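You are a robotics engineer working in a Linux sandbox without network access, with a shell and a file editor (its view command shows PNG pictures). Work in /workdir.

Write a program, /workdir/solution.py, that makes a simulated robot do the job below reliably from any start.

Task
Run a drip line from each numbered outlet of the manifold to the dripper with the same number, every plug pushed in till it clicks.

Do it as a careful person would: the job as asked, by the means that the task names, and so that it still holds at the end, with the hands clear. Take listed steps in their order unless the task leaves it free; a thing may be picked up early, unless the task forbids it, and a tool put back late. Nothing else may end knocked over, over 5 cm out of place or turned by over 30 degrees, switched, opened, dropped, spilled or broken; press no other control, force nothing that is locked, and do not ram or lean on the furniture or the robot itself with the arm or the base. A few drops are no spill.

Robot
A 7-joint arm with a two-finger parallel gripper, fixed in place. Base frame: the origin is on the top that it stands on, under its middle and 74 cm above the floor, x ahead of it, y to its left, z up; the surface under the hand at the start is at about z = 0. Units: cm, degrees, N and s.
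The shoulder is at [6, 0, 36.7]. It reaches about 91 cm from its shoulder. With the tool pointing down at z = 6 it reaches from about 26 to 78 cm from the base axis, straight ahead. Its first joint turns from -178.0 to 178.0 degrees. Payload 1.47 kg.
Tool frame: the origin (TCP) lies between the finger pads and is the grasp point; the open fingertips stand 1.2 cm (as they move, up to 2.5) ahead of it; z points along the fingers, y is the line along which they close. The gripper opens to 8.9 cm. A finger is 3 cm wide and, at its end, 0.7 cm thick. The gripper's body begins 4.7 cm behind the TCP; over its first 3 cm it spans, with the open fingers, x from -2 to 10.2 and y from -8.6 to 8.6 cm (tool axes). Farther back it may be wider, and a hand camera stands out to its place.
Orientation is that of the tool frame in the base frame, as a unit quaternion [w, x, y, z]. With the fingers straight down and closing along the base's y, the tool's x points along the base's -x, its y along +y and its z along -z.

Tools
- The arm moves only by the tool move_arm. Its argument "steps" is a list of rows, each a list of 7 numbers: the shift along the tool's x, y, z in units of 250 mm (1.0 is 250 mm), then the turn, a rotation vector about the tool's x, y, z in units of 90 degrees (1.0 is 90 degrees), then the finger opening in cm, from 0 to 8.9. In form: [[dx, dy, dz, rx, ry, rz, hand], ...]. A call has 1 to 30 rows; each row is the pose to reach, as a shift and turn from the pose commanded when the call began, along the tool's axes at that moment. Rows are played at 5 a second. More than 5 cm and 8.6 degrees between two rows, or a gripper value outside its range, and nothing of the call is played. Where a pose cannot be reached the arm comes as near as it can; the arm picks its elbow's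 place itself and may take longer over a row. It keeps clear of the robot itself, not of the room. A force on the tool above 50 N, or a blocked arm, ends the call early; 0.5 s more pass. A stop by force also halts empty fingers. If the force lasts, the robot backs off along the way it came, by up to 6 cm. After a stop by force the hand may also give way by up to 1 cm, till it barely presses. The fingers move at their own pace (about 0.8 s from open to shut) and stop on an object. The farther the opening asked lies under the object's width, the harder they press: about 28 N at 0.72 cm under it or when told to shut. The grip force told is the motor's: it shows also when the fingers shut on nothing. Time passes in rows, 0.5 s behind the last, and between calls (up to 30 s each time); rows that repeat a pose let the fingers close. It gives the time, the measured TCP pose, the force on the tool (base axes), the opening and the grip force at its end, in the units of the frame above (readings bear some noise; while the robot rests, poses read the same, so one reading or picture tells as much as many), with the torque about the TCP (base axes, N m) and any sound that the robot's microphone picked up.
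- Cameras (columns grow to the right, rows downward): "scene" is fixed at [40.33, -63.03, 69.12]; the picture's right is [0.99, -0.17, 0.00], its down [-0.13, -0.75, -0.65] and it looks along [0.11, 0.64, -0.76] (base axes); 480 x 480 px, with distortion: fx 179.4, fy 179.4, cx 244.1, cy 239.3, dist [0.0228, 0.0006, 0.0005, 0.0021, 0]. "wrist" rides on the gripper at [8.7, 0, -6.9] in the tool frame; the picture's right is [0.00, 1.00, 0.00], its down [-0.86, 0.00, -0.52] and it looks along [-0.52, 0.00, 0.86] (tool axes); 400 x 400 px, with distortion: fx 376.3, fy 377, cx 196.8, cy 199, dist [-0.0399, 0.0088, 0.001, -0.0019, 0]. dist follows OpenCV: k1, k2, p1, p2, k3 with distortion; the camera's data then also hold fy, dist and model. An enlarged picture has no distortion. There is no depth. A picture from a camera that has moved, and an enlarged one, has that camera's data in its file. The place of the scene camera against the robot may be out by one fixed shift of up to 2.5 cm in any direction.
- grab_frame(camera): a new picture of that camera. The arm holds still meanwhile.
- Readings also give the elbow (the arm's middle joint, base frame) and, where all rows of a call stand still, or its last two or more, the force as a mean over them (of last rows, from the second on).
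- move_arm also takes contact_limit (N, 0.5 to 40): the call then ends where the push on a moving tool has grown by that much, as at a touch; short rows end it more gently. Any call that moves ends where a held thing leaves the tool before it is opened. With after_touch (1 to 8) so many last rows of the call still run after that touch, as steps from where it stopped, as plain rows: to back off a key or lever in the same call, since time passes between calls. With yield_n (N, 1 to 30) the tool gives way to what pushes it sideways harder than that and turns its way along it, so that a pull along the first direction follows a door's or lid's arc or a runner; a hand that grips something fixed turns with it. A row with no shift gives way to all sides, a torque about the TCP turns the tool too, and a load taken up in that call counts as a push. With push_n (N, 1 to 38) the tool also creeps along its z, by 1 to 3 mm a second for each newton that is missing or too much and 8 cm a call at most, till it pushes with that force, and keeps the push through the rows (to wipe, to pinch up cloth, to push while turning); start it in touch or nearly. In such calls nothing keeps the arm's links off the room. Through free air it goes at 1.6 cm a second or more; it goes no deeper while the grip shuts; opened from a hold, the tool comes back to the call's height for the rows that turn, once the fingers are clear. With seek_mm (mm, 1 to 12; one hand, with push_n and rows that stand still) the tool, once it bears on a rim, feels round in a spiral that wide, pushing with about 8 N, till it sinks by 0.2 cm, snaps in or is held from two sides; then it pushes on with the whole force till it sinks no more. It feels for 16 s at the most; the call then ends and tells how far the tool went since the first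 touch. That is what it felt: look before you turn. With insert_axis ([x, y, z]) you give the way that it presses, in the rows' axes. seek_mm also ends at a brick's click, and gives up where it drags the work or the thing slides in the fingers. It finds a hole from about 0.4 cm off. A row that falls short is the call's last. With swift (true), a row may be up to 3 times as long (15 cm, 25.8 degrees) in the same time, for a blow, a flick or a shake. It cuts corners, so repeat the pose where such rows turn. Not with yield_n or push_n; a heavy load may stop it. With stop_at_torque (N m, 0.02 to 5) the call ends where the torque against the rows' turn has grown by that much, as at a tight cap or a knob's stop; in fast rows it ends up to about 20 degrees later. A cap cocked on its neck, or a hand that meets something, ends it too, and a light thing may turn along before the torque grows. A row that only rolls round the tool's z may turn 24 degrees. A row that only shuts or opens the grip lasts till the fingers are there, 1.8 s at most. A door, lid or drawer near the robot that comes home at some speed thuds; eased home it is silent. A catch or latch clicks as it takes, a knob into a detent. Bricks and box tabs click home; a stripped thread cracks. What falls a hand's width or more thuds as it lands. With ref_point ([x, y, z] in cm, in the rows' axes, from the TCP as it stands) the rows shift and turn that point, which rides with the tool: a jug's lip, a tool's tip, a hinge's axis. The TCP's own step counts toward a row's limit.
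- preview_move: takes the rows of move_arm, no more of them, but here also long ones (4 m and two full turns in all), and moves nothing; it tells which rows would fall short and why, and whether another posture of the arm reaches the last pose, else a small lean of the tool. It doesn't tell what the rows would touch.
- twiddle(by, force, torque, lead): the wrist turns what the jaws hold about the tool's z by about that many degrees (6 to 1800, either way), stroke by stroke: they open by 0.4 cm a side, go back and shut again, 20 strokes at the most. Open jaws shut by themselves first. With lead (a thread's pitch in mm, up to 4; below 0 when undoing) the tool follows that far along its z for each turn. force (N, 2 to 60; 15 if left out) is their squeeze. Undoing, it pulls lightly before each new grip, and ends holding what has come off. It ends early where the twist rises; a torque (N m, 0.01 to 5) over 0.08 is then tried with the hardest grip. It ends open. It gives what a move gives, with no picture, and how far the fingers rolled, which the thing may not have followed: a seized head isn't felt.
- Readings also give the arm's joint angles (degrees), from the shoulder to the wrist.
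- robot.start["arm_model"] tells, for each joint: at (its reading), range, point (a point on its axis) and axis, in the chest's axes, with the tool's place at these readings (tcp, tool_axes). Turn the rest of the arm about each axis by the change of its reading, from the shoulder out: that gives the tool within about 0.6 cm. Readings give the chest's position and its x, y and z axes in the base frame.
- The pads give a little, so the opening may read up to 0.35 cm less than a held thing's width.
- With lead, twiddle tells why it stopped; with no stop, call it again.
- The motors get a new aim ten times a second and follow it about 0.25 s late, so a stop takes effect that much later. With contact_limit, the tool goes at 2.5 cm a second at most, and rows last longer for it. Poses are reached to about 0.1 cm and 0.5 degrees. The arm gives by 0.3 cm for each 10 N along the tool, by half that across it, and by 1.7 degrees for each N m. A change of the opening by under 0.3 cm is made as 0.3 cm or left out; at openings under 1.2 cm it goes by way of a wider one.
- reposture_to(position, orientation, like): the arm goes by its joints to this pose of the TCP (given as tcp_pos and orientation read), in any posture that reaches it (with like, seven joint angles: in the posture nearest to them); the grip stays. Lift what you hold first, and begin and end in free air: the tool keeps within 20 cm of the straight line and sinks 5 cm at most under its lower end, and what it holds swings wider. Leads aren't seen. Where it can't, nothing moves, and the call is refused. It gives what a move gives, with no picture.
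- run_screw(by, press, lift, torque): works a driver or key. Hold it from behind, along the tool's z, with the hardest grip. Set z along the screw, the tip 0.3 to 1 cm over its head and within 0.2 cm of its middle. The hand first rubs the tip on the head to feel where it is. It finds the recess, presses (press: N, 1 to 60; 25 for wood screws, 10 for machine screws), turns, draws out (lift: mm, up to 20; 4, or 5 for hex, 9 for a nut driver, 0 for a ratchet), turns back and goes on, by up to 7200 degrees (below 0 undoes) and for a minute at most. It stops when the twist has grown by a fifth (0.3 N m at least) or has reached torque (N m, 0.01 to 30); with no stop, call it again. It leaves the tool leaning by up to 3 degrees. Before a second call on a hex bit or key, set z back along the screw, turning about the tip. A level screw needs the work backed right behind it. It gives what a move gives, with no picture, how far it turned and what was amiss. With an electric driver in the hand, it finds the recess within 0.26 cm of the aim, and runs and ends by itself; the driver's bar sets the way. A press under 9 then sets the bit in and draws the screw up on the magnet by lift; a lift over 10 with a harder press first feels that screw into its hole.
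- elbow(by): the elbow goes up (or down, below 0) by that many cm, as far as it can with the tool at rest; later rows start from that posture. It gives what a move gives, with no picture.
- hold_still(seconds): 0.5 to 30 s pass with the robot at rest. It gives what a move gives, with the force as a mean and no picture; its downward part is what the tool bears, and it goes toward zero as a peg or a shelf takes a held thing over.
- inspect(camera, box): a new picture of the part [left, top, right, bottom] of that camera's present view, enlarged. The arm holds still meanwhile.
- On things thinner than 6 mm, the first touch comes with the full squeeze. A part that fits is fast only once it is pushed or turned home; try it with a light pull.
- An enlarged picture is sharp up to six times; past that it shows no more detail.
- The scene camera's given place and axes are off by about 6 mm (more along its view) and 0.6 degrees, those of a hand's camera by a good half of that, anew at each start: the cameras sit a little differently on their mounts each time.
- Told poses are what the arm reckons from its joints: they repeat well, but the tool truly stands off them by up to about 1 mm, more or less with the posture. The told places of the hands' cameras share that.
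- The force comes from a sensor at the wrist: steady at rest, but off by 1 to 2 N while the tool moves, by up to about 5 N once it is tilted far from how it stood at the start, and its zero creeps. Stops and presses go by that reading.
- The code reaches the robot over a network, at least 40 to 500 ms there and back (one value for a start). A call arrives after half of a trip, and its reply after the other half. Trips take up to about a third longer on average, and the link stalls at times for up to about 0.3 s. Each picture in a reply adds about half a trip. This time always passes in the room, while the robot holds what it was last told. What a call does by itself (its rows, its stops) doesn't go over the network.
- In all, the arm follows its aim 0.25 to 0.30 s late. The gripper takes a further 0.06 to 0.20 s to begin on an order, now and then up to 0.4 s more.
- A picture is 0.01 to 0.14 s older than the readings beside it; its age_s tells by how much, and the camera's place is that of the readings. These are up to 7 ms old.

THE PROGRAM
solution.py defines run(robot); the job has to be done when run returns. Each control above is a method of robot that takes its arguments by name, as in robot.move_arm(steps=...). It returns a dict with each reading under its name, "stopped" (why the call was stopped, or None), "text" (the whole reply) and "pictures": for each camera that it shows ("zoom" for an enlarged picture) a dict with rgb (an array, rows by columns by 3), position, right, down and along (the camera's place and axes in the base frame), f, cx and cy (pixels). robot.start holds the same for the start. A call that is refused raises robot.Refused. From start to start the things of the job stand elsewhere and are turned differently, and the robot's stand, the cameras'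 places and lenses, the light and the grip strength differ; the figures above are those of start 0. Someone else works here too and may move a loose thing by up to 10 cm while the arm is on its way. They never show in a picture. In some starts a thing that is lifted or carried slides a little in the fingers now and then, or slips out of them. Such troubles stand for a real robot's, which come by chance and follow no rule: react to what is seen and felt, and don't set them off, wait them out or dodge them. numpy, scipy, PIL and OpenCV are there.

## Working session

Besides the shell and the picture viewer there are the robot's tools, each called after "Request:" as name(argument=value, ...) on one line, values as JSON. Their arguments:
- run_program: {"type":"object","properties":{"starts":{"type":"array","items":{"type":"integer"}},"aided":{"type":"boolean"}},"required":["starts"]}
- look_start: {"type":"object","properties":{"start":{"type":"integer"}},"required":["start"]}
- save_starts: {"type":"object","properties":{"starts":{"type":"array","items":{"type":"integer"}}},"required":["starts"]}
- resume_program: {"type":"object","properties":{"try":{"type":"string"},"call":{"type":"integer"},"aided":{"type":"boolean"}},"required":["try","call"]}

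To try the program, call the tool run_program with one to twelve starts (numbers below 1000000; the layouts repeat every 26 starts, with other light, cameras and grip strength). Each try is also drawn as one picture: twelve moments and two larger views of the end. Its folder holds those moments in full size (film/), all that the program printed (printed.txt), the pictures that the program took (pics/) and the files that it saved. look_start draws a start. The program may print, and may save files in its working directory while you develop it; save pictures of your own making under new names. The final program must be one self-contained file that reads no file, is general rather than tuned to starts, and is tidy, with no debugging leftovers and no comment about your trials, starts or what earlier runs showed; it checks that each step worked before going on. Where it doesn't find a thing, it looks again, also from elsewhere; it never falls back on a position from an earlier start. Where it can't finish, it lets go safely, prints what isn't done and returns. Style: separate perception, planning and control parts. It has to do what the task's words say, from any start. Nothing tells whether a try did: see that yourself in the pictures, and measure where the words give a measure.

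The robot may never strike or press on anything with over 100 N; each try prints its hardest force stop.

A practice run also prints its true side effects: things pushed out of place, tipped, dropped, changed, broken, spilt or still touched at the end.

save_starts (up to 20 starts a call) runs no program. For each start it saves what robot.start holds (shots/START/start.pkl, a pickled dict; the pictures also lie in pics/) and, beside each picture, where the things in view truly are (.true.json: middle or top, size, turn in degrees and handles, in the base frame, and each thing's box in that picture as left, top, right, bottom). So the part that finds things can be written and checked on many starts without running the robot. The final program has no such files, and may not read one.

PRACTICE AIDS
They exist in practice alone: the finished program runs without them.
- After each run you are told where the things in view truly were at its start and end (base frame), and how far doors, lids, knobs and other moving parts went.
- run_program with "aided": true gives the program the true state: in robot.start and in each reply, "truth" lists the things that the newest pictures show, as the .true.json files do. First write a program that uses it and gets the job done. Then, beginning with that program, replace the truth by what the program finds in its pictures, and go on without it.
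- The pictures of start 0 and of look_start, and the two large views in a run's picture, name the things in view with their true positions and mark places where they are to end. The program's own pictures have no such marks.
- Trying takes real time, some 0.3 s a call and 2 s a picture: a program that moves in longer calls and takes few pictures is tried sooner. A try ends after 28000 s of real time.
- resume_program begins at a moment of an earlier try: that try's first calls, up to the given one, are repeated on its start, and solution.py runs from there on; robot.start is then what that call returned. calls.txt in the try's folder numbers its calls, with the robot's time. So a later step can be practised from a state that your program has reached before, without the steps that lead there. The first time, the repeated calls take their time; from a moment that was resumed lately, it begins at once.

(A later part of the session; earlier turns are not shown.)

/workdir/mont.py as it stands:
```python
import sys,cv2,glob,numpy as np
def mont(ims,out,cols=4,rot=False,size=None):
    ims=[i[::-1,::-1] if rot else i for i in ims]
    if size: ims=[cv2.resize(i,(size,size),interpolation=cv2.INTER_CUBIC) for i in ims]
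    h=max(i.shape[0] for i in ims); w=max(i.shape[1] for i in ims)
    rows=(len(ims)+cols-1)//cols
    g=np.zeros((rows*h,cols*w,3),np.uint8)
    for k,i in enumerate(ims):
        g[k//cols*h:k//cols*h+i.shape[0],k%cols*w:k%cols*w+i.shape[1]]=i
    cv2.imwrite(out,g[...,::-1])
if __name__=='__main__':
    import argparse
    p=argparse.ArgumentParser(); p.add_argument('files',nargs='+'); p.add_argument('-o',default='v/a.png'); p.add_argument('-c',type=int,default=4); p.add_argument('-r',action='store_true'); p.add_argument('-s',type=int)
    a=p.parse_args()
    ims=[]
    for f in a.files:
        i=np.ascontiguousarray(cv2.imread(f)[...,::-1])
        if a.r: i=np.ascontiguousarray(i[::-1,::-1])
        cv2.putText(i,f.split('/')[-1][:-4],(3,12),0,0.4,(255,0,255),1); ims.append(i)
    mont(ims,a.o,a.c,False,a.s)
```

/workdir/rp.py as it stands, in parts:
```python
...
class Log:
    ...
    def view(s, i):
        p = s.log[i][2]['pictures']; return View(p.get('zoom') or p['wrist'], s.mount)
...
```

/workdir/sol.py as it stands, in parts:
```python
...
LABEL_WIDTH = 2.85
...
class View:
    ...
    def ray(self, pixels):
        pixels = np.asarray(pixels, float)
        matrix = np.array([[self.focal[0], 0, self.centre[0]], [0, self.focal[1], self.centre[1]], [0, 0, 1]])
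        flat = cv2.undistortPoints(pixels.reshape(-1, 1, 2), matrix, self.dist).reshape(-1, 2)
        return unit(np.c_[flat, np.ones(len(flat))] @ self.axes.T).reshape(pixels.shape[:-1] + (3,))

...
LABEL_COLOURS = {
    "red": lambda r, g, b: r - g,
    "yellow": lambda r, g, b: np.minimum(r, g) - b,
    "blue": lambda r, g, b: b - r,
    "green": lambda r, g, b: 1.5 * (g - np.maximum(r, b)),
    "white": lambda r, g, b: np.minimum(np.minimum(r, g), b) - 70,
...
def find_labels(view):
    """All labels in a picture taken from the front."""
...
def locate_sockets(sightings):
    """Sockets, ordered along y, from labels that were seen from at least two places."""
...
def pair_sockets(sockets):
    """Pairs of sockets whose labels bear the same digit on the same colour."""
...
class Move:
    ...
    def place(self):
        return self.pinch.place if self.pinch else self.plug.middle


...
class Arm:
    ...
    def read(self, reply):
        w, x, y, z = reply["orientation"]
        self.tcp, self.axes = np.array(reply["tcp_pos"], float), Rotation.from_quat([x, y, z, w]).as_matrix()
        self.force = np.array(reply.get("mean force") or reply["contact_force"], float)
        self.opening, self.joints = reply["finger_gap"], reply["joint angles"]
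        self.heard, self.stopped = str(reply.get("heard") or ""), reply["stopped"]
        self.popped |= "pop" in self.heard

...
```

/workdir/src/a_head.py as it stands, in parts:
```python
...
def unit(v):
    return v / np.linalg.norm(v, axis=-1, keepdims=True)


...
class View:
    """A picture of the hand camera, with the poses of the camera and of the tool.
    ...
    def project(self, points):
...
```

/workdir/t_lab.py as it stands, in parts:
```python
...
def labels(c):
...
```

Request:
run_program(starts=[26,27,30,31,33,37,38,40,41,43], aided=true)

```text
start 26: the program ran to its end; ended at 1179 s after 475 calls; force stops 0; side effects: none; picture: runs/021_start26/film.png
truly, at the start (base frame, cm): drip line middle [50.3, -34.2, 0.8]; drip line plug middle [42.8, -43.4, 0.8], turned 130.0 degrees; drip line plug middle [39.3, -38.8, 0.8], turned 123.0 degrees; drip line middle [49.8, -31.3, 0.5]; drip line plug middle [37.6, -30.6, 0.7], turned 72.0 degrees; drip line plug middle [42.2, -21.1, 0.7], turned 49.0 degrees; drip line middle [49.2, -6.7, 0.3]; drip line plug middle [40.6, -14.6, 0.7], turned 120.0 degrees; drip line plug middle [38.1, -10.3, 0.7], turned 120.0 degrees; drip line middle [44.6, 6.5, 0.4]; drip line plug middle [36.7, -1.1, 0.7], turned 120.0 degrees; drip line plug middle [34.1, 3.3, 0.7], turned 120.0 degrees; drip line middle [62.1, 13.9, 0.3]; drip line plug middle [51.4, 9.0, 0.7], turned 103.0 degrees; drip line plug middle [50.3, 13.8, 0.7], turned 103.0 degrees
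truly, at the end (base frame, cm): drip line middle [41.9, 7.7, 3.6]; drip line plug middle [32.7, 21.0, 4.5], turned -90.0 degrees; drip line plug middle [32.7, -5.8, 4.5], turned -89.0 degrees; drip line middle [41.5, -1.0, 3.5]; drip line plug middle [32.7, 13.0, 4.5], turned -91.0 degrees; drip line plug middle [32.8, -14.9, 4.5], turned -87.0 degrees; drip line middle [42.3, -32.3, 2.3]; drip line plug middle [32.8, -19.7, 4.5], turned 88.0 degrees; drip line middle [42.2, -22.9, 2.7]; drip line plug middle [32.7, -10.4, 4.5], turned 89.0 degrees; drip line middle [41.3, -9.6, 3.2]; drip line plug middle [32.7, -24.1, 4.5], turned 92.0 degrees; drip line plug middle [32.7, 5.0, 4.5], turned 89.0 degrees
done 5 setbacks 3 pinches 5 parks 6

start 27: the program ran to its end; ended at 1209 s after 467 calls; force stops 0; side effects: none; picture: runs/021_start27/film.png
truly, at the start (base frame, cm): drip line middle [53.7, -45.3, 0.3]; drip line plug middle [42.0, -45.3, 0.7], turned 78.0 degrees; drip line plug middle [43.1, -40.4, 0.7], turned 78.0 degrees; drip line middle [44.3, -35.3, 0.3]; drip line plug middle [35.3, -43.0, 0.7], turned 115.0 degrees; drip line plug middle [33.2, -38.4, 0.7], turned 115.0 degrees; drip line middle [48.6, -19.4, 0.3]; drip line plug middle [39.6, -27.0, 0.7], turned 118.0 degrees; drip line plug middle [37.3, -22.6, 0.7], turned 118.0 degrees; drip line middle [42.8, -0.9, 0.3]; drip line plug middle [32.1, -2.4, 0.7], turned 83.0 degrees; drip line plug middle [32.6, 2.6, 0.7], turned 84.0 degrees; drip line middle [60.8, -1.7, 0.3]; drip line plug middle [49.5, 1.3, 0.7], turned 63.0 degrees; drip line plug middle [51.7, 5.7, 0.7], turned 63.0 degrees
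truly, at the end (base frame, cm): drip line middle [41.6, -6.0, 3.1]; drip line plug middle [32.7, -20.0, 4.5], turned 91.0 degrees; drip line plug middle [32.7, 8.0, 4.5], turned 89.0 degrees; drip line middle [42.2, -37.0, 2.3]; drip line plug middle [32.8, -49.9, 4.5], turned 92.0 degrees; drip line plug middle [32.7, -24.6, 4.5], turned 88.0 degrees; drip line middle [42.4, -27.7, 2.5]; drip line plug middle [32.7, -39.9, 4.5], turned 92.0 degrees; drip line plug middle [32.8, -15.5, 4.5], turned 88.0 degrees; drip line middle [41.7, 3.0, 3.1]; drip line plug middle [32.7, -10.7, 4.5], turned 92.0 degrees; drip line plug middle [32.7, 16.0, 4.5], turned 89.0 degrees; drip line middle [41.4, -14.6, 3.0]; drip line plug middle [32.8, -29.1, 4.5], turned 93.0 degrees; drip line plug middle [32.7, -0.1, 4.5], turned 88.0 degrees
done 5 setbacks 3 pinches 3 parks 6

start 30: the program ran to its end; ended at 1000 s after 396 calls; force stops 0; side effects: none; picture: runs/021_start30/film.png
truly, at the start (base frame, cm): drip line middle [57.6, -5.3, 0.3]; drip line plug middle [46.0, -6.7, 0.7], turned 85.0 degrees; drip line plug middle [46.5, -1.7, 0.7], turned 85.0 degrees; drip line middle [55.5, 6.4, 0.3]; drip line plug middle [43.8, 7.2, 0.7], turned 74.0 degrees; drip line plug middle [45.2, 12.0, 0.7], turned 74.0 degrees; drip line middle [45.5, 26.1, 0.3]; drip line plug middle [33.9, 27.7, 0.7], turned 70.0 degrees; drip line plug middle [35.6, 32.4, 0.7], turned 70.0 degrees; drip line middle [47.4, 45.4, 0.3]; drip line plug middle [37.2, 40.4, 0.7], turned 111.0 degrees; drip line plug middle [35.5, 45.0, 0.7], turned 111.0 degrees; drip line middle [59.5, 52.3, 0.3]; drip line plug middle [48.0, 50.4, 0.7], turned 87.0 degrees; drip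 line plug middle [48.2, 55.3, 0.7], turned 87.0 degrees
truly, at the end (base frame, cm): drip line middle [42.5, 17.3, 2.9]; drip line plug middle [32.7, 5.0, 4.5], turned 91.0 degrees; drip line plug middle [32.8, 29.5, 4.5], turned 88.0 degrees; drip line middle [41.6, 39.0, 2.7]; drip line plug middle [32.7, 25.1, 4.5], turned 92.0 degrees; drip line middle [41.9, 47.6, 2.4]; drip line plug middle [32.8, 34.3, 4.5], turned 93.0 degrees; drip line middle [42.3, 7.4, 3.1]; drip line plug middle [32.7, -5.0, 4.5], turned 91.0 degrees; drip line plug middle [32.8, 20.3, 4.5], turned 88.0 degrees; drip line middle [41.4, 30.4, 2.9]; drip line plug middle [32.8, 15.9, 4.5], turned 93.0 degrees; drip line plug middle [32.7, 44.9, 4.5], turned 87.0 degrees
done 5 setbacks 3 pinches 0 parks 2

start 31: the program ran to its end; ended at 1084 s after 398 calls; force stops 0; side effects: none; picture: runs/021_start31/film.png
truly, at the start (base frame, cm): drip line middle [43.8, -2.2, 0.3]; drip line plug middle [33.1, 2.6, 0.7], turned 53.0 degrees; drip line plug middle [36.1, 6.6, 0.7], turned 53.0 degrees; drip line middle [49.5, 30.1, 0.3]; drip line plug middle [39.8, 23.5, 0.7], turned 112.0 degrees; drip line plug middle [37.9, 28.1, 0.7], turned 112.0 degrees; drip line middle [47.7, 40.4, 0.3]; drip line plug middle [38.1, 34.0, 0.7], turned 109.0 degrees; drip line plug middle [35.9, 38.7, 0.7], turned 110.0 degrees; drip line middle [54.2, 46.0, 0.6]; drip line plug middle [42.7, 44.9, 0.8], turned 85.0 degrees; drip line plug middle [42.9, 48.1, 0.7], turned 91.0 degrees; drip line middle [54.7, 58.2, 0.3]; drip line plug middle [43.1, 57.2, 0.7], turned 82.0 degrees; drip line plug middle [43.7, 62.2, 0.7], turned 82.0 degrees
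truly, at the end (base frame, cm): drip line middle [41.3, 40.4, 3.1]; drip line plug middle [32.7, 25.8, 4.5], turned 91.0 degrees; drip line plug middle [32.7, 54.9, 4.5], turned 87.0 degrees; drip line middle [41.9, 57.6, 2.7]; drip line plug middle [32.7, 44.2, 4.5], turned 91.0 degrees; drip line plug middle [32.7, 70.9, 4.5], turned 87.0 degrees; drip line middle [42.3, 17.8, 3.1]; drip line plug middle [32.8, 5.1, 4.5], turned 92.0 degrees; drip line plug middle [32.7, 30.4, 4.5], turned 89.0 degrees; drip line middle [41.6, 49.0, 2.8]; drip line plug middle [32.7, 35.0, 4.5], turned 91.0 degrees; drip line plug middle [32.7, 63.0, 4.5], turned 88.0 degrees; drip line middle [42.5, 27.5, 3.0]; drip line plug middle [32.7, 15.1, 4.5], turned 92.0 degrees; drip line plug middle [32.7, 39.6, 4.5], turned 89.0 degrees
done 5 setbacks 3 pinches 0 parks 3

start 33: the program ran to its end; ended at 1074 s after 400 calls; force stops 0; side effects: none; picture: runs/021_start33/film.png
truly, at the start (base frame, cm): drip line middle [51.7, -60.7, 0.3]; drip line plug middle [40.0, -60.8, 0.7], turned 78.0 degrees; drip line plug middle [41.0, -55.9, 0.7], turned 78.0 degrees; drip line middle [55.6, -39.8, 0.3]; drip line plug middle [44.9, -35.0, 0.7], turned 54.0 degrees; drip line plug middle [47.9, -31.0, 0.7], turned 54.0 degrees; drip line middle [47.9, -19.3, 0.3]; drip line plug middle [38.6, -26.3, 0.7], turned 115.0 degrees; drip line plug middle [36.8, -22.6, 0.7], turned 119.0 degrees; drip line middle [49.7, -14.6, 0.6]; drip line plug middle [37.9, -13.6, 0.8], turned 73.0 degrees; drip line plug middle [39.8, -8.1, 0.7], turned 70.0 degrees; drip line middle [63.0, -6.6, 0.3]; drip line plug middle [51.9, -2.9, 0.7], turned 59.0 degrees;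 drip line plug middle [54.5, 1.4, 0.7], turned 59.0 degrees
truly, at the end (base frame, cm): drip line middle [41.7, -11.0, 3.2]; drip line plug middle [32.7, -24.9, 4.5], turned 92.0 degrees; drip line plug middle [32.7, 3.0, 4.5], turned 89.0 degrees; drip line middle [42.0, -2.5, 3.2]; drip line plug middle [32.7, -15.8, 4.5], turned 91.0 degrees; drip line plug middle [32.7, 10.9, 4.5], turned 88.0 degrees; drip line middle [42.2, -42.4, 2.4]; drip line plug middle [32.7, -55.0, 4.5], turned 91.0 degrees; drip line plug middle [32.9, -29.7, 4.5], turned 88.0 degrees; drip line middle [42.4, -32.7, 2.5]; drip line plug middle [32.7, -44.9, 4.5], turned 92.0 degrees; drip line plug middle [32.7, -20.5, 4.5], turned 88.0 degrees; drip line middle [41.4, -19.7, 3.2]; drip line plug middle [32.7, -34.1, 4.5], turned 92.0 degrees; drip line plug middle [32.7, -5.1, 4.5], turned 88.0 degrees
done 5 setbacks 3 pinches 0 parks 2

start 37: the program ran to its end; ended at 911 s after 369 calls; force stops 0; side effects: none; picture: runs/021_start37/film.png
truly, at the start (base frame, cm): drip line middle [46.1, -5.7, 0.3]; drip line plug middle [35.8, -11.8, 0.7], turned 110.0 degrees; drip line plug middle [34.8, -7.2, 0.7], turned 112.0 degrees; drip line middle [48.6, 8.5, 0.3]; drip line plug middle [37.7, 12.0, 0.7], turned 60.0 degrees; drip line plug middle [39.6, 16.0, 0.7], turned 61.0 degrees; drip line middle [46.8, 29.4, 0.3]; drip line plug middle [38.8, 21.0, 0.7], turned 124.0 degrees; drip line plug middle [35.8, 25.0, 0.7], turned 124.0 degrees; drip line middle [49.3, 40.6, 0.3]; drip line plug middle [37.5, 40.2, 0.7], turned 80.0 degrees; drip line plug middle [38.6, 45.1, 0.7], turned 79.0 degrees; drip line middle [46.0, 55.4, 0.3];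 drip line plug middle [35.4, 60.4, 0.7], turned 77.0 degrees
truly, at the end (base frame, cm): drip line middle [42.5, 17.4, 2.9]; drip line plug middle [32.8, 5.1, 4.5], turned 92.0 degrees; drip line plug middle [32.7, 29.5, 4.5], turned 88.0 degrees; drip line middle [41.3, 30.4, 2.9]; drip line plug middle [32.7, 15.9, 4.5], turned 92.0 degrees; drip line middle [50.4, -17.6, 0.3]; drip line plug middle [40.0, -23.7, 0.7], turned 107.0 degrees; drip line plug middle [38.6, -16.4, 0.7], turned 98.0 degrees; drip line middle [42.4, 7.9, 3.1]; drip line plug middle [32.8, -4.9, 4.5], turned 92.0 degrees; drip line plug middle [32.7, 20.4, 4.5], turned 89.0 degrees; drip line middle [41.6, 39.0, 2.5]; drip line plug middle [32.8, 25.1, 4.5], turned 92.0 degrees
done 4 setbacks 3 pinches 0 parks 3

start 38: the program ran to its end; ended at 1042 s after 424 calls; force stops 0; side effects: none; picture: runs/021_start38/film.png
truly, at the start (base frame, cm): drip line middle [45.9, -2.8, 0.5]; drip line plug middle [35.2, -6.7, 0.7], turned 97.0 degrees; drip line plug middle [34.5, -4.3, 0.8], turned 110.0 degrees; drip line middle [44.4, 2.9, 0.5]; drip line plug middle [33.2, 6.8, 0.7], turned 58.0 degrees; drip line plug middle [36.1, 10.9, 0.7], turned 59.0 degrees; drip line middle [45.4, 15.6, 0.3]; drip line plug middle [33.7, 15.6, 0.7], turned 78.0 degrees; drip line plug middle [34.8, 20.5, 0.7], turned 78.0 degrees; drip line middle [53.8, 31.8, 0.3]; drip line plug middle [42.2, 33.9, 0.7], turned 67.0 degrees; drip line plug middle [44.2, 38.5, 0.7], turned 67.0 degrees; drip line middle [62.9, 48.2, 0.3]; drip line plug middle [51.3, 46.7, 0.7], turned 85.0 degrees; drip line plug middle [51.7, 51.7, 0.7], turned 85.0 degrees
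truly, at the end (base frame, cm): drip line middle [42.5, 17.3, 3.1]; drip line plug middle [32.7, 5.0, 4.5], turned 91.0 degrees; drip line plug middle [32.8, 29.5, 4.5], turned 88.0 degrees; drip line middle [41.4, 30.3, 3.1]; drip line plug middle [32.7, 15.9, 4.5], turned 92.0 degrees; drip line plug middle [32.8, 44.9, 4.5], turned 87.0 degrees; drip line middle [41.7, 39.0, 2.8]; drip line plug middle [32.8, 25.1, 4.5], turned 93.0 degrees; drip line plug middle [32.8, 52.9, 4.5], turned 87.0 degrees; drip line middle [42.3, 7.9, 3.2]; drip line plug middle [32.8, -4.9, 4.5], turned 92.0 degrees; drip line plug middle [32.7, 20.4, 4.5], turned 90.0 degrees; drip line middle [41.9, 47.5, 2.5]; drip line plug middle [32.7, 34.3, 4.5], turned 91.0 degrees; drip line plug middle [32.8, 60.9, 4.5], turned 87.0 degrees
done 5 setbacks 3 pinches 0 parks 2

start 40: the program ran to its end; ended at 1007 s after 387 calls; force stops 0; side effects: none; picture: runs/021_start40/film.png
truly, at the start (base frame, cm): drip line middle [51.2, -38.8, 0.9]; drip line plug middle [50.7, -52.1, 0.7], turned 163.0 degrees; drip line plug middle [39.0, -43.8, 0.8], turned 129.0 degrees; drip line middle [53.7, -36.6, 0.3]; drip line plug middle [41.8, -37.2, 0.7], turned 78.0 degrees; drip line plug middle [43.5, -30.1, 0.7], turned 70.0 degrees; drip line middle [55.2, -20.7, 0.3]; drip line plug middle [43.9, -23.7, 0.7], turned 92.0 degrees; drip line plug middle [43.6, -18.7, 0.7], turned 92.0 degrees; drip line middle [46.6, -14.3, 0.3]; drip line plug middle [34.5, -14.8, 0.7], turned 68.0 degrees; drip line plug middle [36.4, -10.2, 0.7], turned 68.0 degrees; drip line middle [54.5, 2.4, 0.3]; drip line plug middle [42.8, 3.3, 0.7], turned 73.0 degrees; drip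 line plug middle [44.2, 8.1, 0.7], turned 73.0 degrees
truly, at the end (base frame, cm): drip line middle [41.7, -6.0, 3.1]; drip line plug middle [32.8, -19.9, 4.5], turned 93.0 degrees; drip line plug middle [32.7, 7.9, 4.5], turned 88.0 degrees; drip line middle [42.1, 2.6, 3.1]; drip line plug middle [32.8, -10.7, 4.5], turned 92.0 degrees; drip line plug middle [32.7, 15.9, 4.5], turned 88.0 degrees; drip line middle [42.2, -37.3, 2.3]; drip line plug middle [32.7, -49.9, 4.5], turned 92.0 degrees; drip line plug middle [32.7, -24.7, 4.5], turned 88.0 degrees; drip line middle [42.2, -27.2, 2.4]; drip line plug middle [32.7, -40.0, 4.5], turned 91.0 degrees; drip line plug middle [32.7, -15.4, 4.5], turned 89.0 degrees; drip line middle [41.4, -14.7, 3.1]; drip line plug middle [32.7, -29.1, 4.5], turned 92.0 degrees; drip line plug middle [32.8, -0.1, 4.5], turned 87.0 degrees
done 5 setbacks 3 pinches 0 parks 2

start 41: the program ran to its end; ended at 964 s after 427 calls; force stops 0; side effects: none; picture: runs/021_start41/film.png
truly, at the start (base frame, cm): drip line middle [45.5, 5.8, 0.3]; drip line plug middle [33.9, 7.3, 0.7], turned 70.0 degrees; drip line plug middle [35.6, 12.0, 0.7], turned 70.0 degrees; drip line middle [49.8, 18.2, 0.3]; drip line plug middle [38.1, 18.9, 0.7], turned 74.0 degrees; drip line plug middle [39.4, 23.7, 0.7], turned 74.0 degrees; drip line middle [50.2, 40.9, 0.3]; drip line plug middle [42.5, 32.0, 0.7], turned 127.0 degrees; drip line plug middle [39.5, 36.0, 0.7], turned 127.0 degrees; drip line middle [46.2, 57.9, 0.5]; drip line plug middle [40.7, 47.3, 0.8], turned 140.0 degrees; drip line plug middle [35.8, 52.1, 0.7], turned 131.0 degrees; drip line middle [48.8, 53.9, 0.6]; drip line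 plug middle [37.5, 57.9, 1.1], turned 58.0 degrees; drip line plug middle [41.6, 63.4, 0.8], turned 49.0 degrees
truly, at the end (base frame, cm): drip line middle [41.3, 40.5, 3.1]; drip line plug middle [32.7, 25.9, 4.5], turned 93.0 degrees; drip line plug middle [32.7, 55.0, 4.5], turned 88.0 degrees; drip line middle [41.6, 48.9, 2.8]; drip line plug middle [32.7, 35.0, 4.5], turned 91.0 degrees; drip line plug middle [32.7, 62.9, 4.5], turned 87.0 degrees; drip line middle [41.9, 57.7, 2.8]; drip line plug middle [32.7, 44.3, 4.5], turned 91.0 degrees; drip line plug middle [32.7, 71.0, 4.5], turned 88.0 degrees; drip line middle [42.3, 17.8, 3.2]; drip line plug middle [32.7, 5.1, 4.5], turned 92.0 degrees; drip line plug middle [32.7, 30.4, 4.5], turned 88.0 degrees; drip line middle [42.5, 27.3, 3.0]; drip line plug middle [32.7, 15.1, 4.5], turned 92.0 degrees; drip line plug middle [32.7, 39.5, 4.5], turned 88.0 degrees
done 5 setbacks 3 pinches 0 parks 2

start 43: the program ran to its end; ended at 1183 s after 427 calls; force stops 0; side effects: none; picture: runs/021_start43/film.png
truly, at the start (base frame, cm): drip line middle [63.5, -47.2, 0.3]; drip line plug middle [54.6, -37.3, 0.7], turned 54.0 degrees; drip line middle [45.8, -43.9, 0.3]; drip line plug middle [35.7, -37.9, 0.7], turned 73.0 degrees; drip line middle [52.2, -26.8, 0.3]; drip line plug middle [42.7, -33.7, 0.7], turned 113.0 degrees; drip line plug middle [40.7, -29.1, 0.7], turned 113.0 degrees; drip line middle [54.7, -11.2, 0.3]; drip line plug middle [44.8, -17.4, 0.7], turned 110.0 degrees; drip line plug middle [43.1, -12.7, 0.7], turned 110.0 degrees; drip line middle [60.8, -1.4, 0.3]; drip line plug middle [49.1, -1.8, 0.7], turned 80.0 degrees; drip line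 plug middle [49.9, 3.1, 0.7], turned 80.0 degrees
truly, at the end (base frame, cm): drip line middle [42.0, -2.5, 3.1]; drip line plug middle [32.7, -15.8, 4.5], turned 91.0 degrees; drip line plug middle [32.7, 11.0, 4.5], turned 88.0 degrees; drip line middle [41.8, -11.1, 3.1]; drip line plug middle [32.8, -24.9, 4.5], turned 93.0 degrees; drip line plug middle [32.8, 2.9, 4.5], turned 87.0 degrees; drip line middle [42.4, -32.8, 2.4]; drip line plug middle [32.8, -20.5, 4.5], turned 88.0 degrees; drip line middle [42.2, -42.3, 2.4]; drip line plug middle [32.7, -29.7, 4.5], turned 88.0 degrees; drip line middle [41.4, -19.7, 3.1]; drip line plug middle [32.8, -34.1, 4.5], turned 93.0 degrees; drip line plug middle [32.8, -5.1, 4.5], turned 87.0 degrees
done 5 setbacks 4 pinches 0 parks 3
```

```bash
cd /workdir; head -12 runs/021_start37/out.txt | cut -c1-200; tail -8 runs/021_start37/out.txt; python3 - <<'EOF'
from rp import *
L=Log('021_start37')
idx=[i for i in range(1,40) if L.log[i][0]=='grab_frame']
ims=[]
for i in idx[:15]:
    v=L.view(i); lab=find_labels(v); print(i,v.origin,[(l.colour,l.place[1].round(1)) for l in lab])
    ims.append(np.clip(v.rgb,0,255).astype(np.uint8))
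mont(ims,'v/a.png',5,size=320)
EOF
```

```text
   [25] mount_from_fingers [ 0.32  0.48 -0.41]
   [25] locate_sockets ('ywrybwgrb', array([-4.98,  5.03, 15.84, 20.44, 25.04, 29.65, 34.26, 45.05, 53.  ]), array([31.71, -4.98,  4.49]))
   [39] locate_sockets ('ywrybwgrb', array([-4.98,  5.04, 15.84, 20.45, 25.04, 29.66, 34.26, 45.08, 53.  ]), array([31.74, -4.98,  4.5 ]))
   [55] locate_sockets ('ywrybwgrb', array([-4.98,  5.03, 15.84, 20.45, 25.04, 29.66, 34.26, 45.07, 53.01]), array([31.75, -4.98,  4.47]))
   [61] read_scene ('t=77', 10, [4.9, 4.3, 2.7, 3.1, 2.9], [])
   [61] opening_moves ['park [36. 25.] 34 14', 'park [39. 21.] 34 15', 'park [35. 56.] -14 15']
   [63] find_again (array([36.12, 24.99]), 34, 0.91, array([ 0.01, -0.11]))
   [66] take (array([37.31, 25.81,  2.7 ]), 2.3, 0.0, 'short', 0.0, 1.24)
   [66] parking_place [ 42.76 -16.99]
   [68] STRESS drop at [ 41.59 -16.29  14.54]
   [69] heard thud [-0.1, -0.3, 0.0]
Setback: the line slipped out of the fingers.
   [361] seat_depth 1.31
   [369] read_scene ('t=910', 10, [10.4, 10.4, 9.1, 12.3, 3.0], [10.3, 10.3, 9.7, 9.7, 10.7, 10.7, 7.0, 7.0])
The line with the blue number is done.
The line with the red number is done.
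The line with the white number is done.
The line with the yellow number is done.
NOT done: no partner was found for the socket with the green number.
cpu 96 calls 370
3 [54.28  5.57 27.84] [('yellow', np.float64(-5.1)), ('white', np.float64(5.0)), ('red', np.float64(15.3))]
5 [54.49 17.49 27.78] [('white', np.float64(30.0)), ('white', np.float64(4.5)), ('red', np.float64(15.8)), ('yellow', np.float64(20.5)), ('blue', np.float64(24.7))]
7 [54.34 29.49 27.75] [('white', np.float64(29.7)), ('yellow', np.float64(20.5)), ('red', np.float64(15.8)), ('green', np.float64(34.1)), ('blue', np.float64(25.2))]
9 [54.44 41.4  27.79] [('white', np.float64(29.3)), ('red', np.float64(44.9)), ('blue', np.float64(52.9)), ('green', np.float64(34.5))]
11 [54.02 49.53 27.78] [('blue', np.float64(52.9)), ('red', np.float64(45.1)), ('green', np.float64(60.5))]
13 [48.95 51.31 27.78] [('blue', np.float64(53.0)), ('green', np.float64(60.6))]
15 [42.81 58.38 27.73] []
17 [54.4  -6.49 27.95] [('white', np.float64(5.1)), ('yellow', np.float64(-5.0))]
19 [ 54.36 -18.54  27.78] [('yellow', np.float64(-4.6))]
21 [56.04 25.32 45.35] []
23 [60.12 29.24 45.41] []
25 [53.17 20.22 45.54] []
27 [51.51  5.46 35.04] [('white', np.float64(5.0)), ('yellow', np.float64(-4.6)), ('yellow', np.float64(19.2)), ('red', np.float64(15.0))]
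29 [51.55 17.48 34.86] [('white', np.float64(5.4)), ('white', np.float64(29.8)), ('red', np.float64(15.9)), ('yellow', np.float64(20.4))]
31 [51.54 29.46 34.89] [('white', np.float64(29.7)), ('yellow', np.float64(20.5)), ('red', np.float64(44.4)), ('red', np.float64(16.3))]
```

View /workdir/v/a.png

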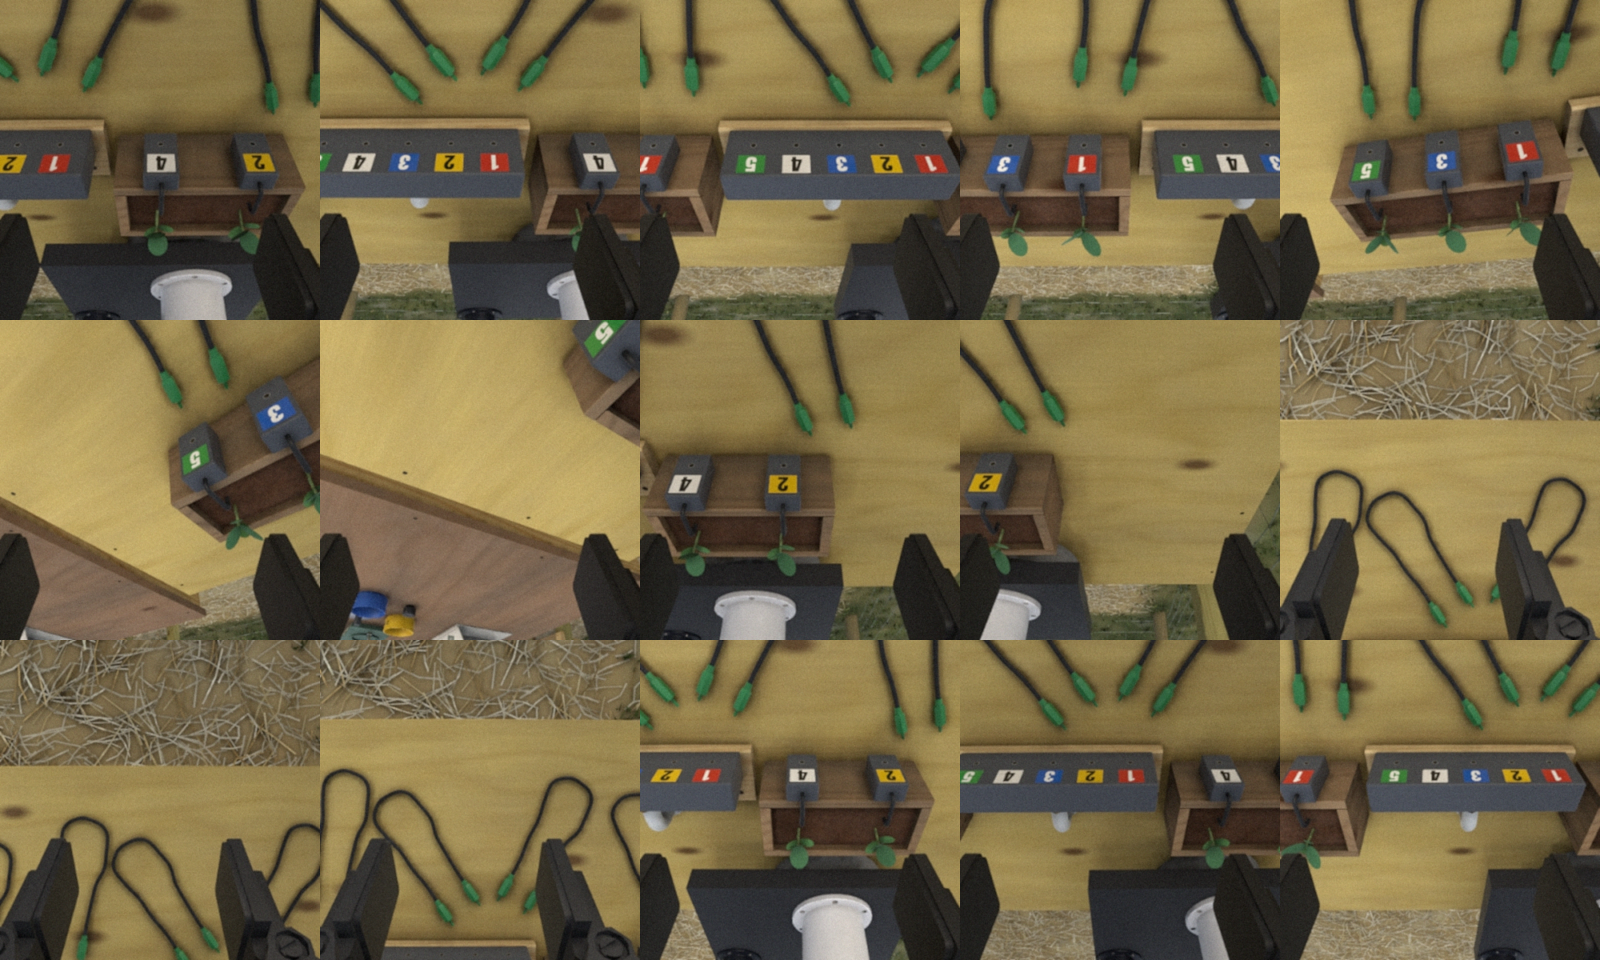

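```bash
cd /workdir && cat > t10.py <<'EOF'
from rp import *
import re, glob
out={}
for d in sorted(glob.glob('runs/01[3-9]_start*')+glob.glob('runs/02[0-9]_start*'),reverse=True):
    d=d[5:]; s=int(d.split('start')[1])
    if s in out: continue
    try: log=pickle.load(open(f'runs/{d}/log.pkl','rb'))
    except Exception: continue
    T=open(f'runs/{d}/out.txt').read()
    m = re.findall(r'\[(\d+)\] mount_from_fingers \[(.*)\]', T)
    if not m: print(d,'no mount'); continue
    mount = np.array([float(x) for x in m[-1][1].split()])
    n = int(re.findall(r'\[(\d+)\] locate_sockets', T)[-1])
    out[s]=(mount,[r['pictures']['wrist'] for name, kw, r in log[1:n + 1] if name == 'grab_frame' and r['pictures']['wrist']['position'][2]<42])
pickle.dump(out,open('v/labels.pkl','wb')); print(sorted(out))
EOF
python3 t10.py; cat > t11.py <<'EOF'
from rp import *
D=pickle.load(open('v/labels.pkl','rb'))
Y0={0:-45,1:-50,2:-5,3:-50,4:-5,5:5,6:5,7:-55,8:-5,9:5,10:-5,11:-5,12:-5,13:-55,14:-50,15:5,16:-60,17:-55,18:-50,19:5,20:-5,21:-50,22:-5,23:-45,24:-55,25:-50}
REL=[('yellow',0),('white',10),('red',20.8),('yellow',25.4),('blue',30),('white',34.6),('green',39.2),('red',50),('blue',58),('green',66)]
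miss=[];tot=0;false=0
for s,(mount,pics) in sorted(D.items()):
    cnt=np.zeros(10,int); vis=np.zeros(10,int); allv=[]
    for p in pics:
        v=View(p,mount); lab=find_labels(v); allv+=lab; used=set()
        for k,(c,y) in enumerate(REL):
            P=np.array([31.6,Y0[s%26]+y,7.23]); px=v.project(P)
            hit=[l for l in lab if l.colour==c and np.linalg.norm(unit(P-v.origin)-l.ray)<0.04]
            used|={id(l) for l in hit}
            cnt[k]+=bool(hit)
            if px.min()>28 and px.max()<372:
                vis[k]+=1; tot+=1
                if not hit: miss.append((s,c,v,P))
        false+=sum(id(l) not in used for l in lab)
    so=locate_sockets(allv); pa=pair_sockets(so)
    err=max(np.linalg.norm(k.hole-[31.6,Y0[s%26]+y,4.55]) for k,(c,y) in zip(so,REL)) if len(so)==10 else -1
    if cnt.min()<2 or (vis-cnt).max()>0 or len(pa)<5 or err>0.3: print(s,len(pics),cnt,vis,len(so),len(pa),round(err,2), 'digit %.2f'%min(np.sum(a.digit*b.digit) for a,b in pa))
print(len(miss),'of',tot,'false',false)
ims=[]
for s,c,v,P in miss[:48]:
    x,y=v.project(P).astype(int); im=np.pad(v.rgb,((40,40),(40,40),(0,0)))[y:y+80,x:x+80].astype(np.uint8).copy(); im=cv2.resize(im,(160,160)); cv2.putText(im,str(s),(2,12),0,0.5,(255,0,255),1); ims.append(im)
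if ims: mont(ims,'v/a.png',8)
EOF
python3 t11.py
```

```text
[0, 1, 2, 3, 4, 5, 7, 9, 14, 21, 24, 26, 27, 28, 29, 30, 31, 32, 33, 34, 35, 36, 37, 38, 39, 40, 41, 42, 43, 45, 46]
2 16 [6 6 5 6 3 6 4 5 5 3] [6 6 5 5 4 6 4 5 6 4] 10 5 0.08 digit 1.00
21 9 [2 2 3 2 2 2 2 2 2 2] [2 2 3 2 2 2 2 2 2 2] 10 5 0.33 digit 0.99
36 17 [6 6 6 5 4 6 4 5 5 3] [6 6 5 5 4 6 4 5 6 4] 10 5 0.17 digit 1.00
37 24 [9 8 8 7 4 9 3 7 5 2] [9 9 9 8 7 9 6 7 7 5] 9 4 -1 digit 1.00
41 26 [9 7 7 9 4 7 5 9 5 2] [9 8 7 9 6 7 8 8 8 6] 10 5 0.3 digit 0.98
46 17 [6 6 6 5 4 6 4 5 5 3] [6 6 6 5 4 6 4 4 6 4] 10 5 0.15 digit 0.99
36 of 1076 false 0
```

View /workdir/v/a.png

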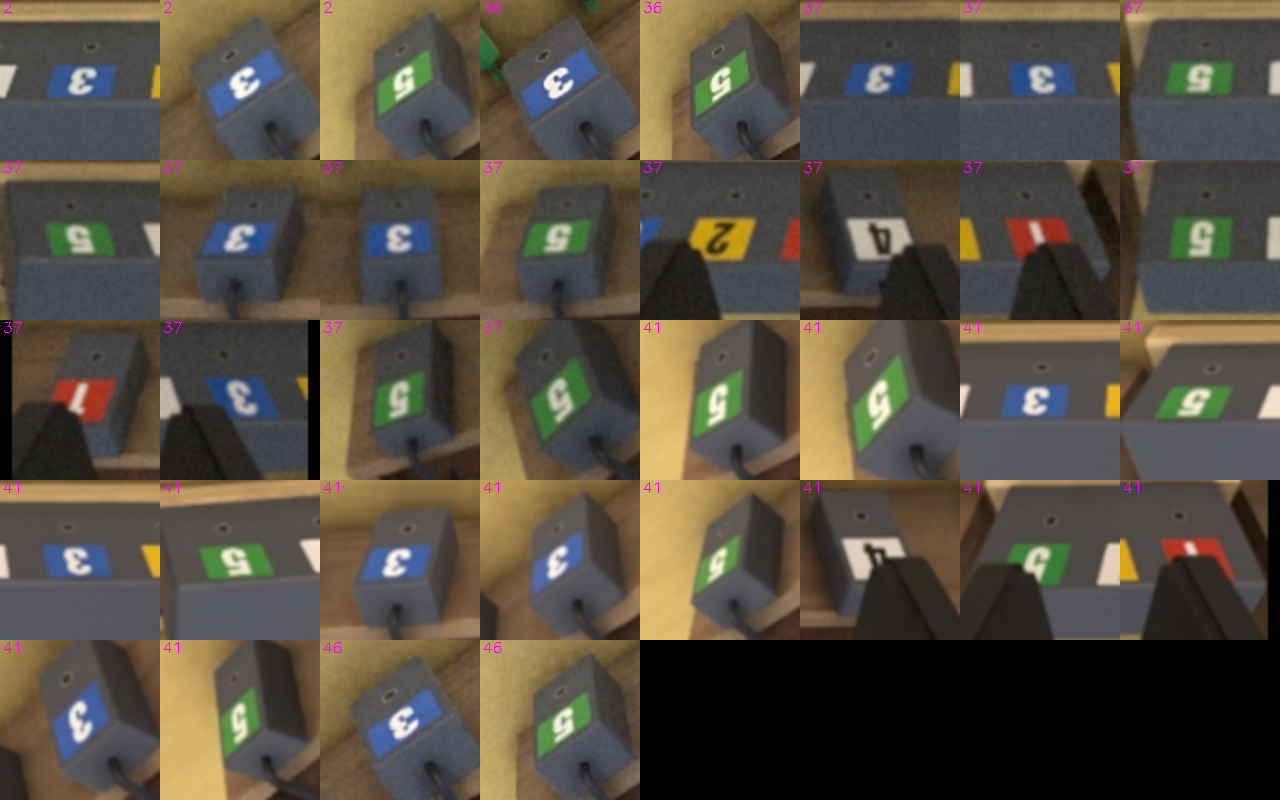

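```bash
cd /workdir && cat >> t11.py <<'EOF'
# why each miss failed
import sol
def why(view,colour,contour):
    hull = cv2.convexHull(contour)[:, 0]
    rays = view.ray(hull)
    slopes = rays[:, 1:] / -rays[:, :1]
    distance = LABEL_WIDTH / np.ptp(slopes[:, 0])
    moments = cv2.moments((slopes * distance).astype(np.float32))
    height = np.ptp(slopes[:, 1]) * distance
    fill = moments["m00"] / (LABEL_WIDTH * height)
    return 'A%d f%.2f h%.2f'%(cv2.contourArea(hull),fill,height/LABEL_WIDTH)
for s,c,v,P in miss[::2]:
    smooth = cv2.resize(cv2.GaussianBlur(v.rgb, (0, 0), 0.6), None, fx=3, fy=3, interpolation=cv2.INTER_CUBIC)
    level=LABEL_COLOURS[c](*smooth.transpose(2,0,1)); px=v.project(P); o=[]
    for th in (20,30,45,60):
        cs,_=cv2.findContours((level>th).astype(np.uint8),cv2.RETR_EXTERNAL,cv2.CHAIN_APPROX_SIMPLE)
        cs=[((k+0.5)/3-0.5).astype(np.float32) for k in cs if len(k)>12]
        cs=[k for k in cs if np.linalg.norm(k[:,0].mean(0)-px)<18]
        o.append('%d:%d '%(th,len(cs))+(why(v,c,max(cs,key=cv2.contourArea)) if cs else ''))
    print(s,c,'z%.0f'%v.origin[2],' | '.join(o))
EOF
python3 t11.py | tail -18
```

```text
2 blue z35 20:1 A589 f0.97 h0.91 | 30:2 A255 f0.93 h1.81 | 45:2 A196 f0.88 h1.87 | 60:2 A156 f0.84 h1.96
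2 green z35 20:1 A518 f0.96 h0.95 | 30:2 A196 f0.87 h2.03 | 45:2 A148 f0.88 h2.33 | 60:2 A120 f0.89 h2.43
36 green z34 20:1 A496 f0.97 h0.94 | 30:2 A190 f0.86 h2.01 | 45:2 A148 f0.87 h2.25 | 60:2 A120 f0.87 h2.43
37 blue z35 20:1 A599 f0.97 h0.93 | 30:2 A236 f0.95 h2.08 | 45:2 A179 f0.93 h2.28 | 60:2 A139 f0.92 h2.44
37 green z35 20:2 A247 f0.87 h1.96 | 30:2 A202 f0.89 h2.18 | 45:2 A159 f0.91 h2.40 | 60:2 A122 f0.94 h2.70
37 blue z35 20:1 A601 f0.96 h0.94 | 30:2 A230 f0.90 h1.99 | 45:2 A177 f0.86 h2.09 | 60:2 A129 f0.93 h2.68
37 yellow z30 20:1 A692 f0.90 h0.88 | 30:1 A645 f0.90 h0.88 | 45:1 A593 f0.90 h0.86 | 60:1 A550 f0.90 h0.85
37 red z30 20:1 A581 f0.80 h0.86 | 30:1 A537 f0.79 h0.86 | 45:1 A480 f0.78 h0.84 | 60:2 A194 f0.81 h1.92
37 red z30 20:1 A630 f0.80 h0.87 | 30:1 A580 f0.81 h0.87 | 45:1 A524 f0.81 h0.86 | 60:2 A258 f0.83 h1.64
37 green z30 20:1 A566 f0.96 h0.91 | 30:2 A257 f0.94 h1.78 | 45:2 A156 f0.83 h2.27 | 60:2 A115 f0.85 h2.70
41 green z28 20:1 A554 f0.95 h0.90 | 30:2 A219 f0.81 h1.81 | 45:2 A174 f0.80 h2.03 | 60:2 A133 f0.81 h2.38
41 blue z35 20:1 A573 f0.97 h0.91 | 30:2 A227 f0.88 h1.91 | 45:2 A183 f0.86 h1.98 | 60:2 A143 f0.87 h2.14
41 blue z35 20:1 A555 f0.97 h0.90 | 30:2 A214 f0.89 h1.90 | 45:2 A172 f0.86 h1.92 | 60:2 A134 f0.84 h2.10
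41 blue z35 20:1 A553 f0.96 h0.93 | 30:2 A222 f0.85 h1.84 | 45:2 A181 f0.82 h1.89 | 60:2 A148 f0.81 h2.01
41 green z35 20:2 A136 f0.80 h1.95 | 30:2 A107 f0.78 h2.12 | 45:2 A80 f0.77 h2.33 | 60:2 A54 f0.77 h2.75
41 green z30 20:1 A546 f0.77 h0.87 | 30:1 A511 f0.77 h0.87 | 45:2 A215 f0.84 h2.01 | 60:2 A177 f0.86 h2.25
41 blue z30 20:1 A666 f0.96 h0.91 | 30:2 A307 f0.94 h1.81 | 45:2 A242 f0.86 h1.90 | 60:2 A196 f0.84 h2.01
46 blue z35 20:1 A678 f0.98 h0.95 | 30:2 A296 f0.92 h1.88 | 45:2 A234 f0.86 h1.96 | 60:2 A191 f0.84 h2.04
```

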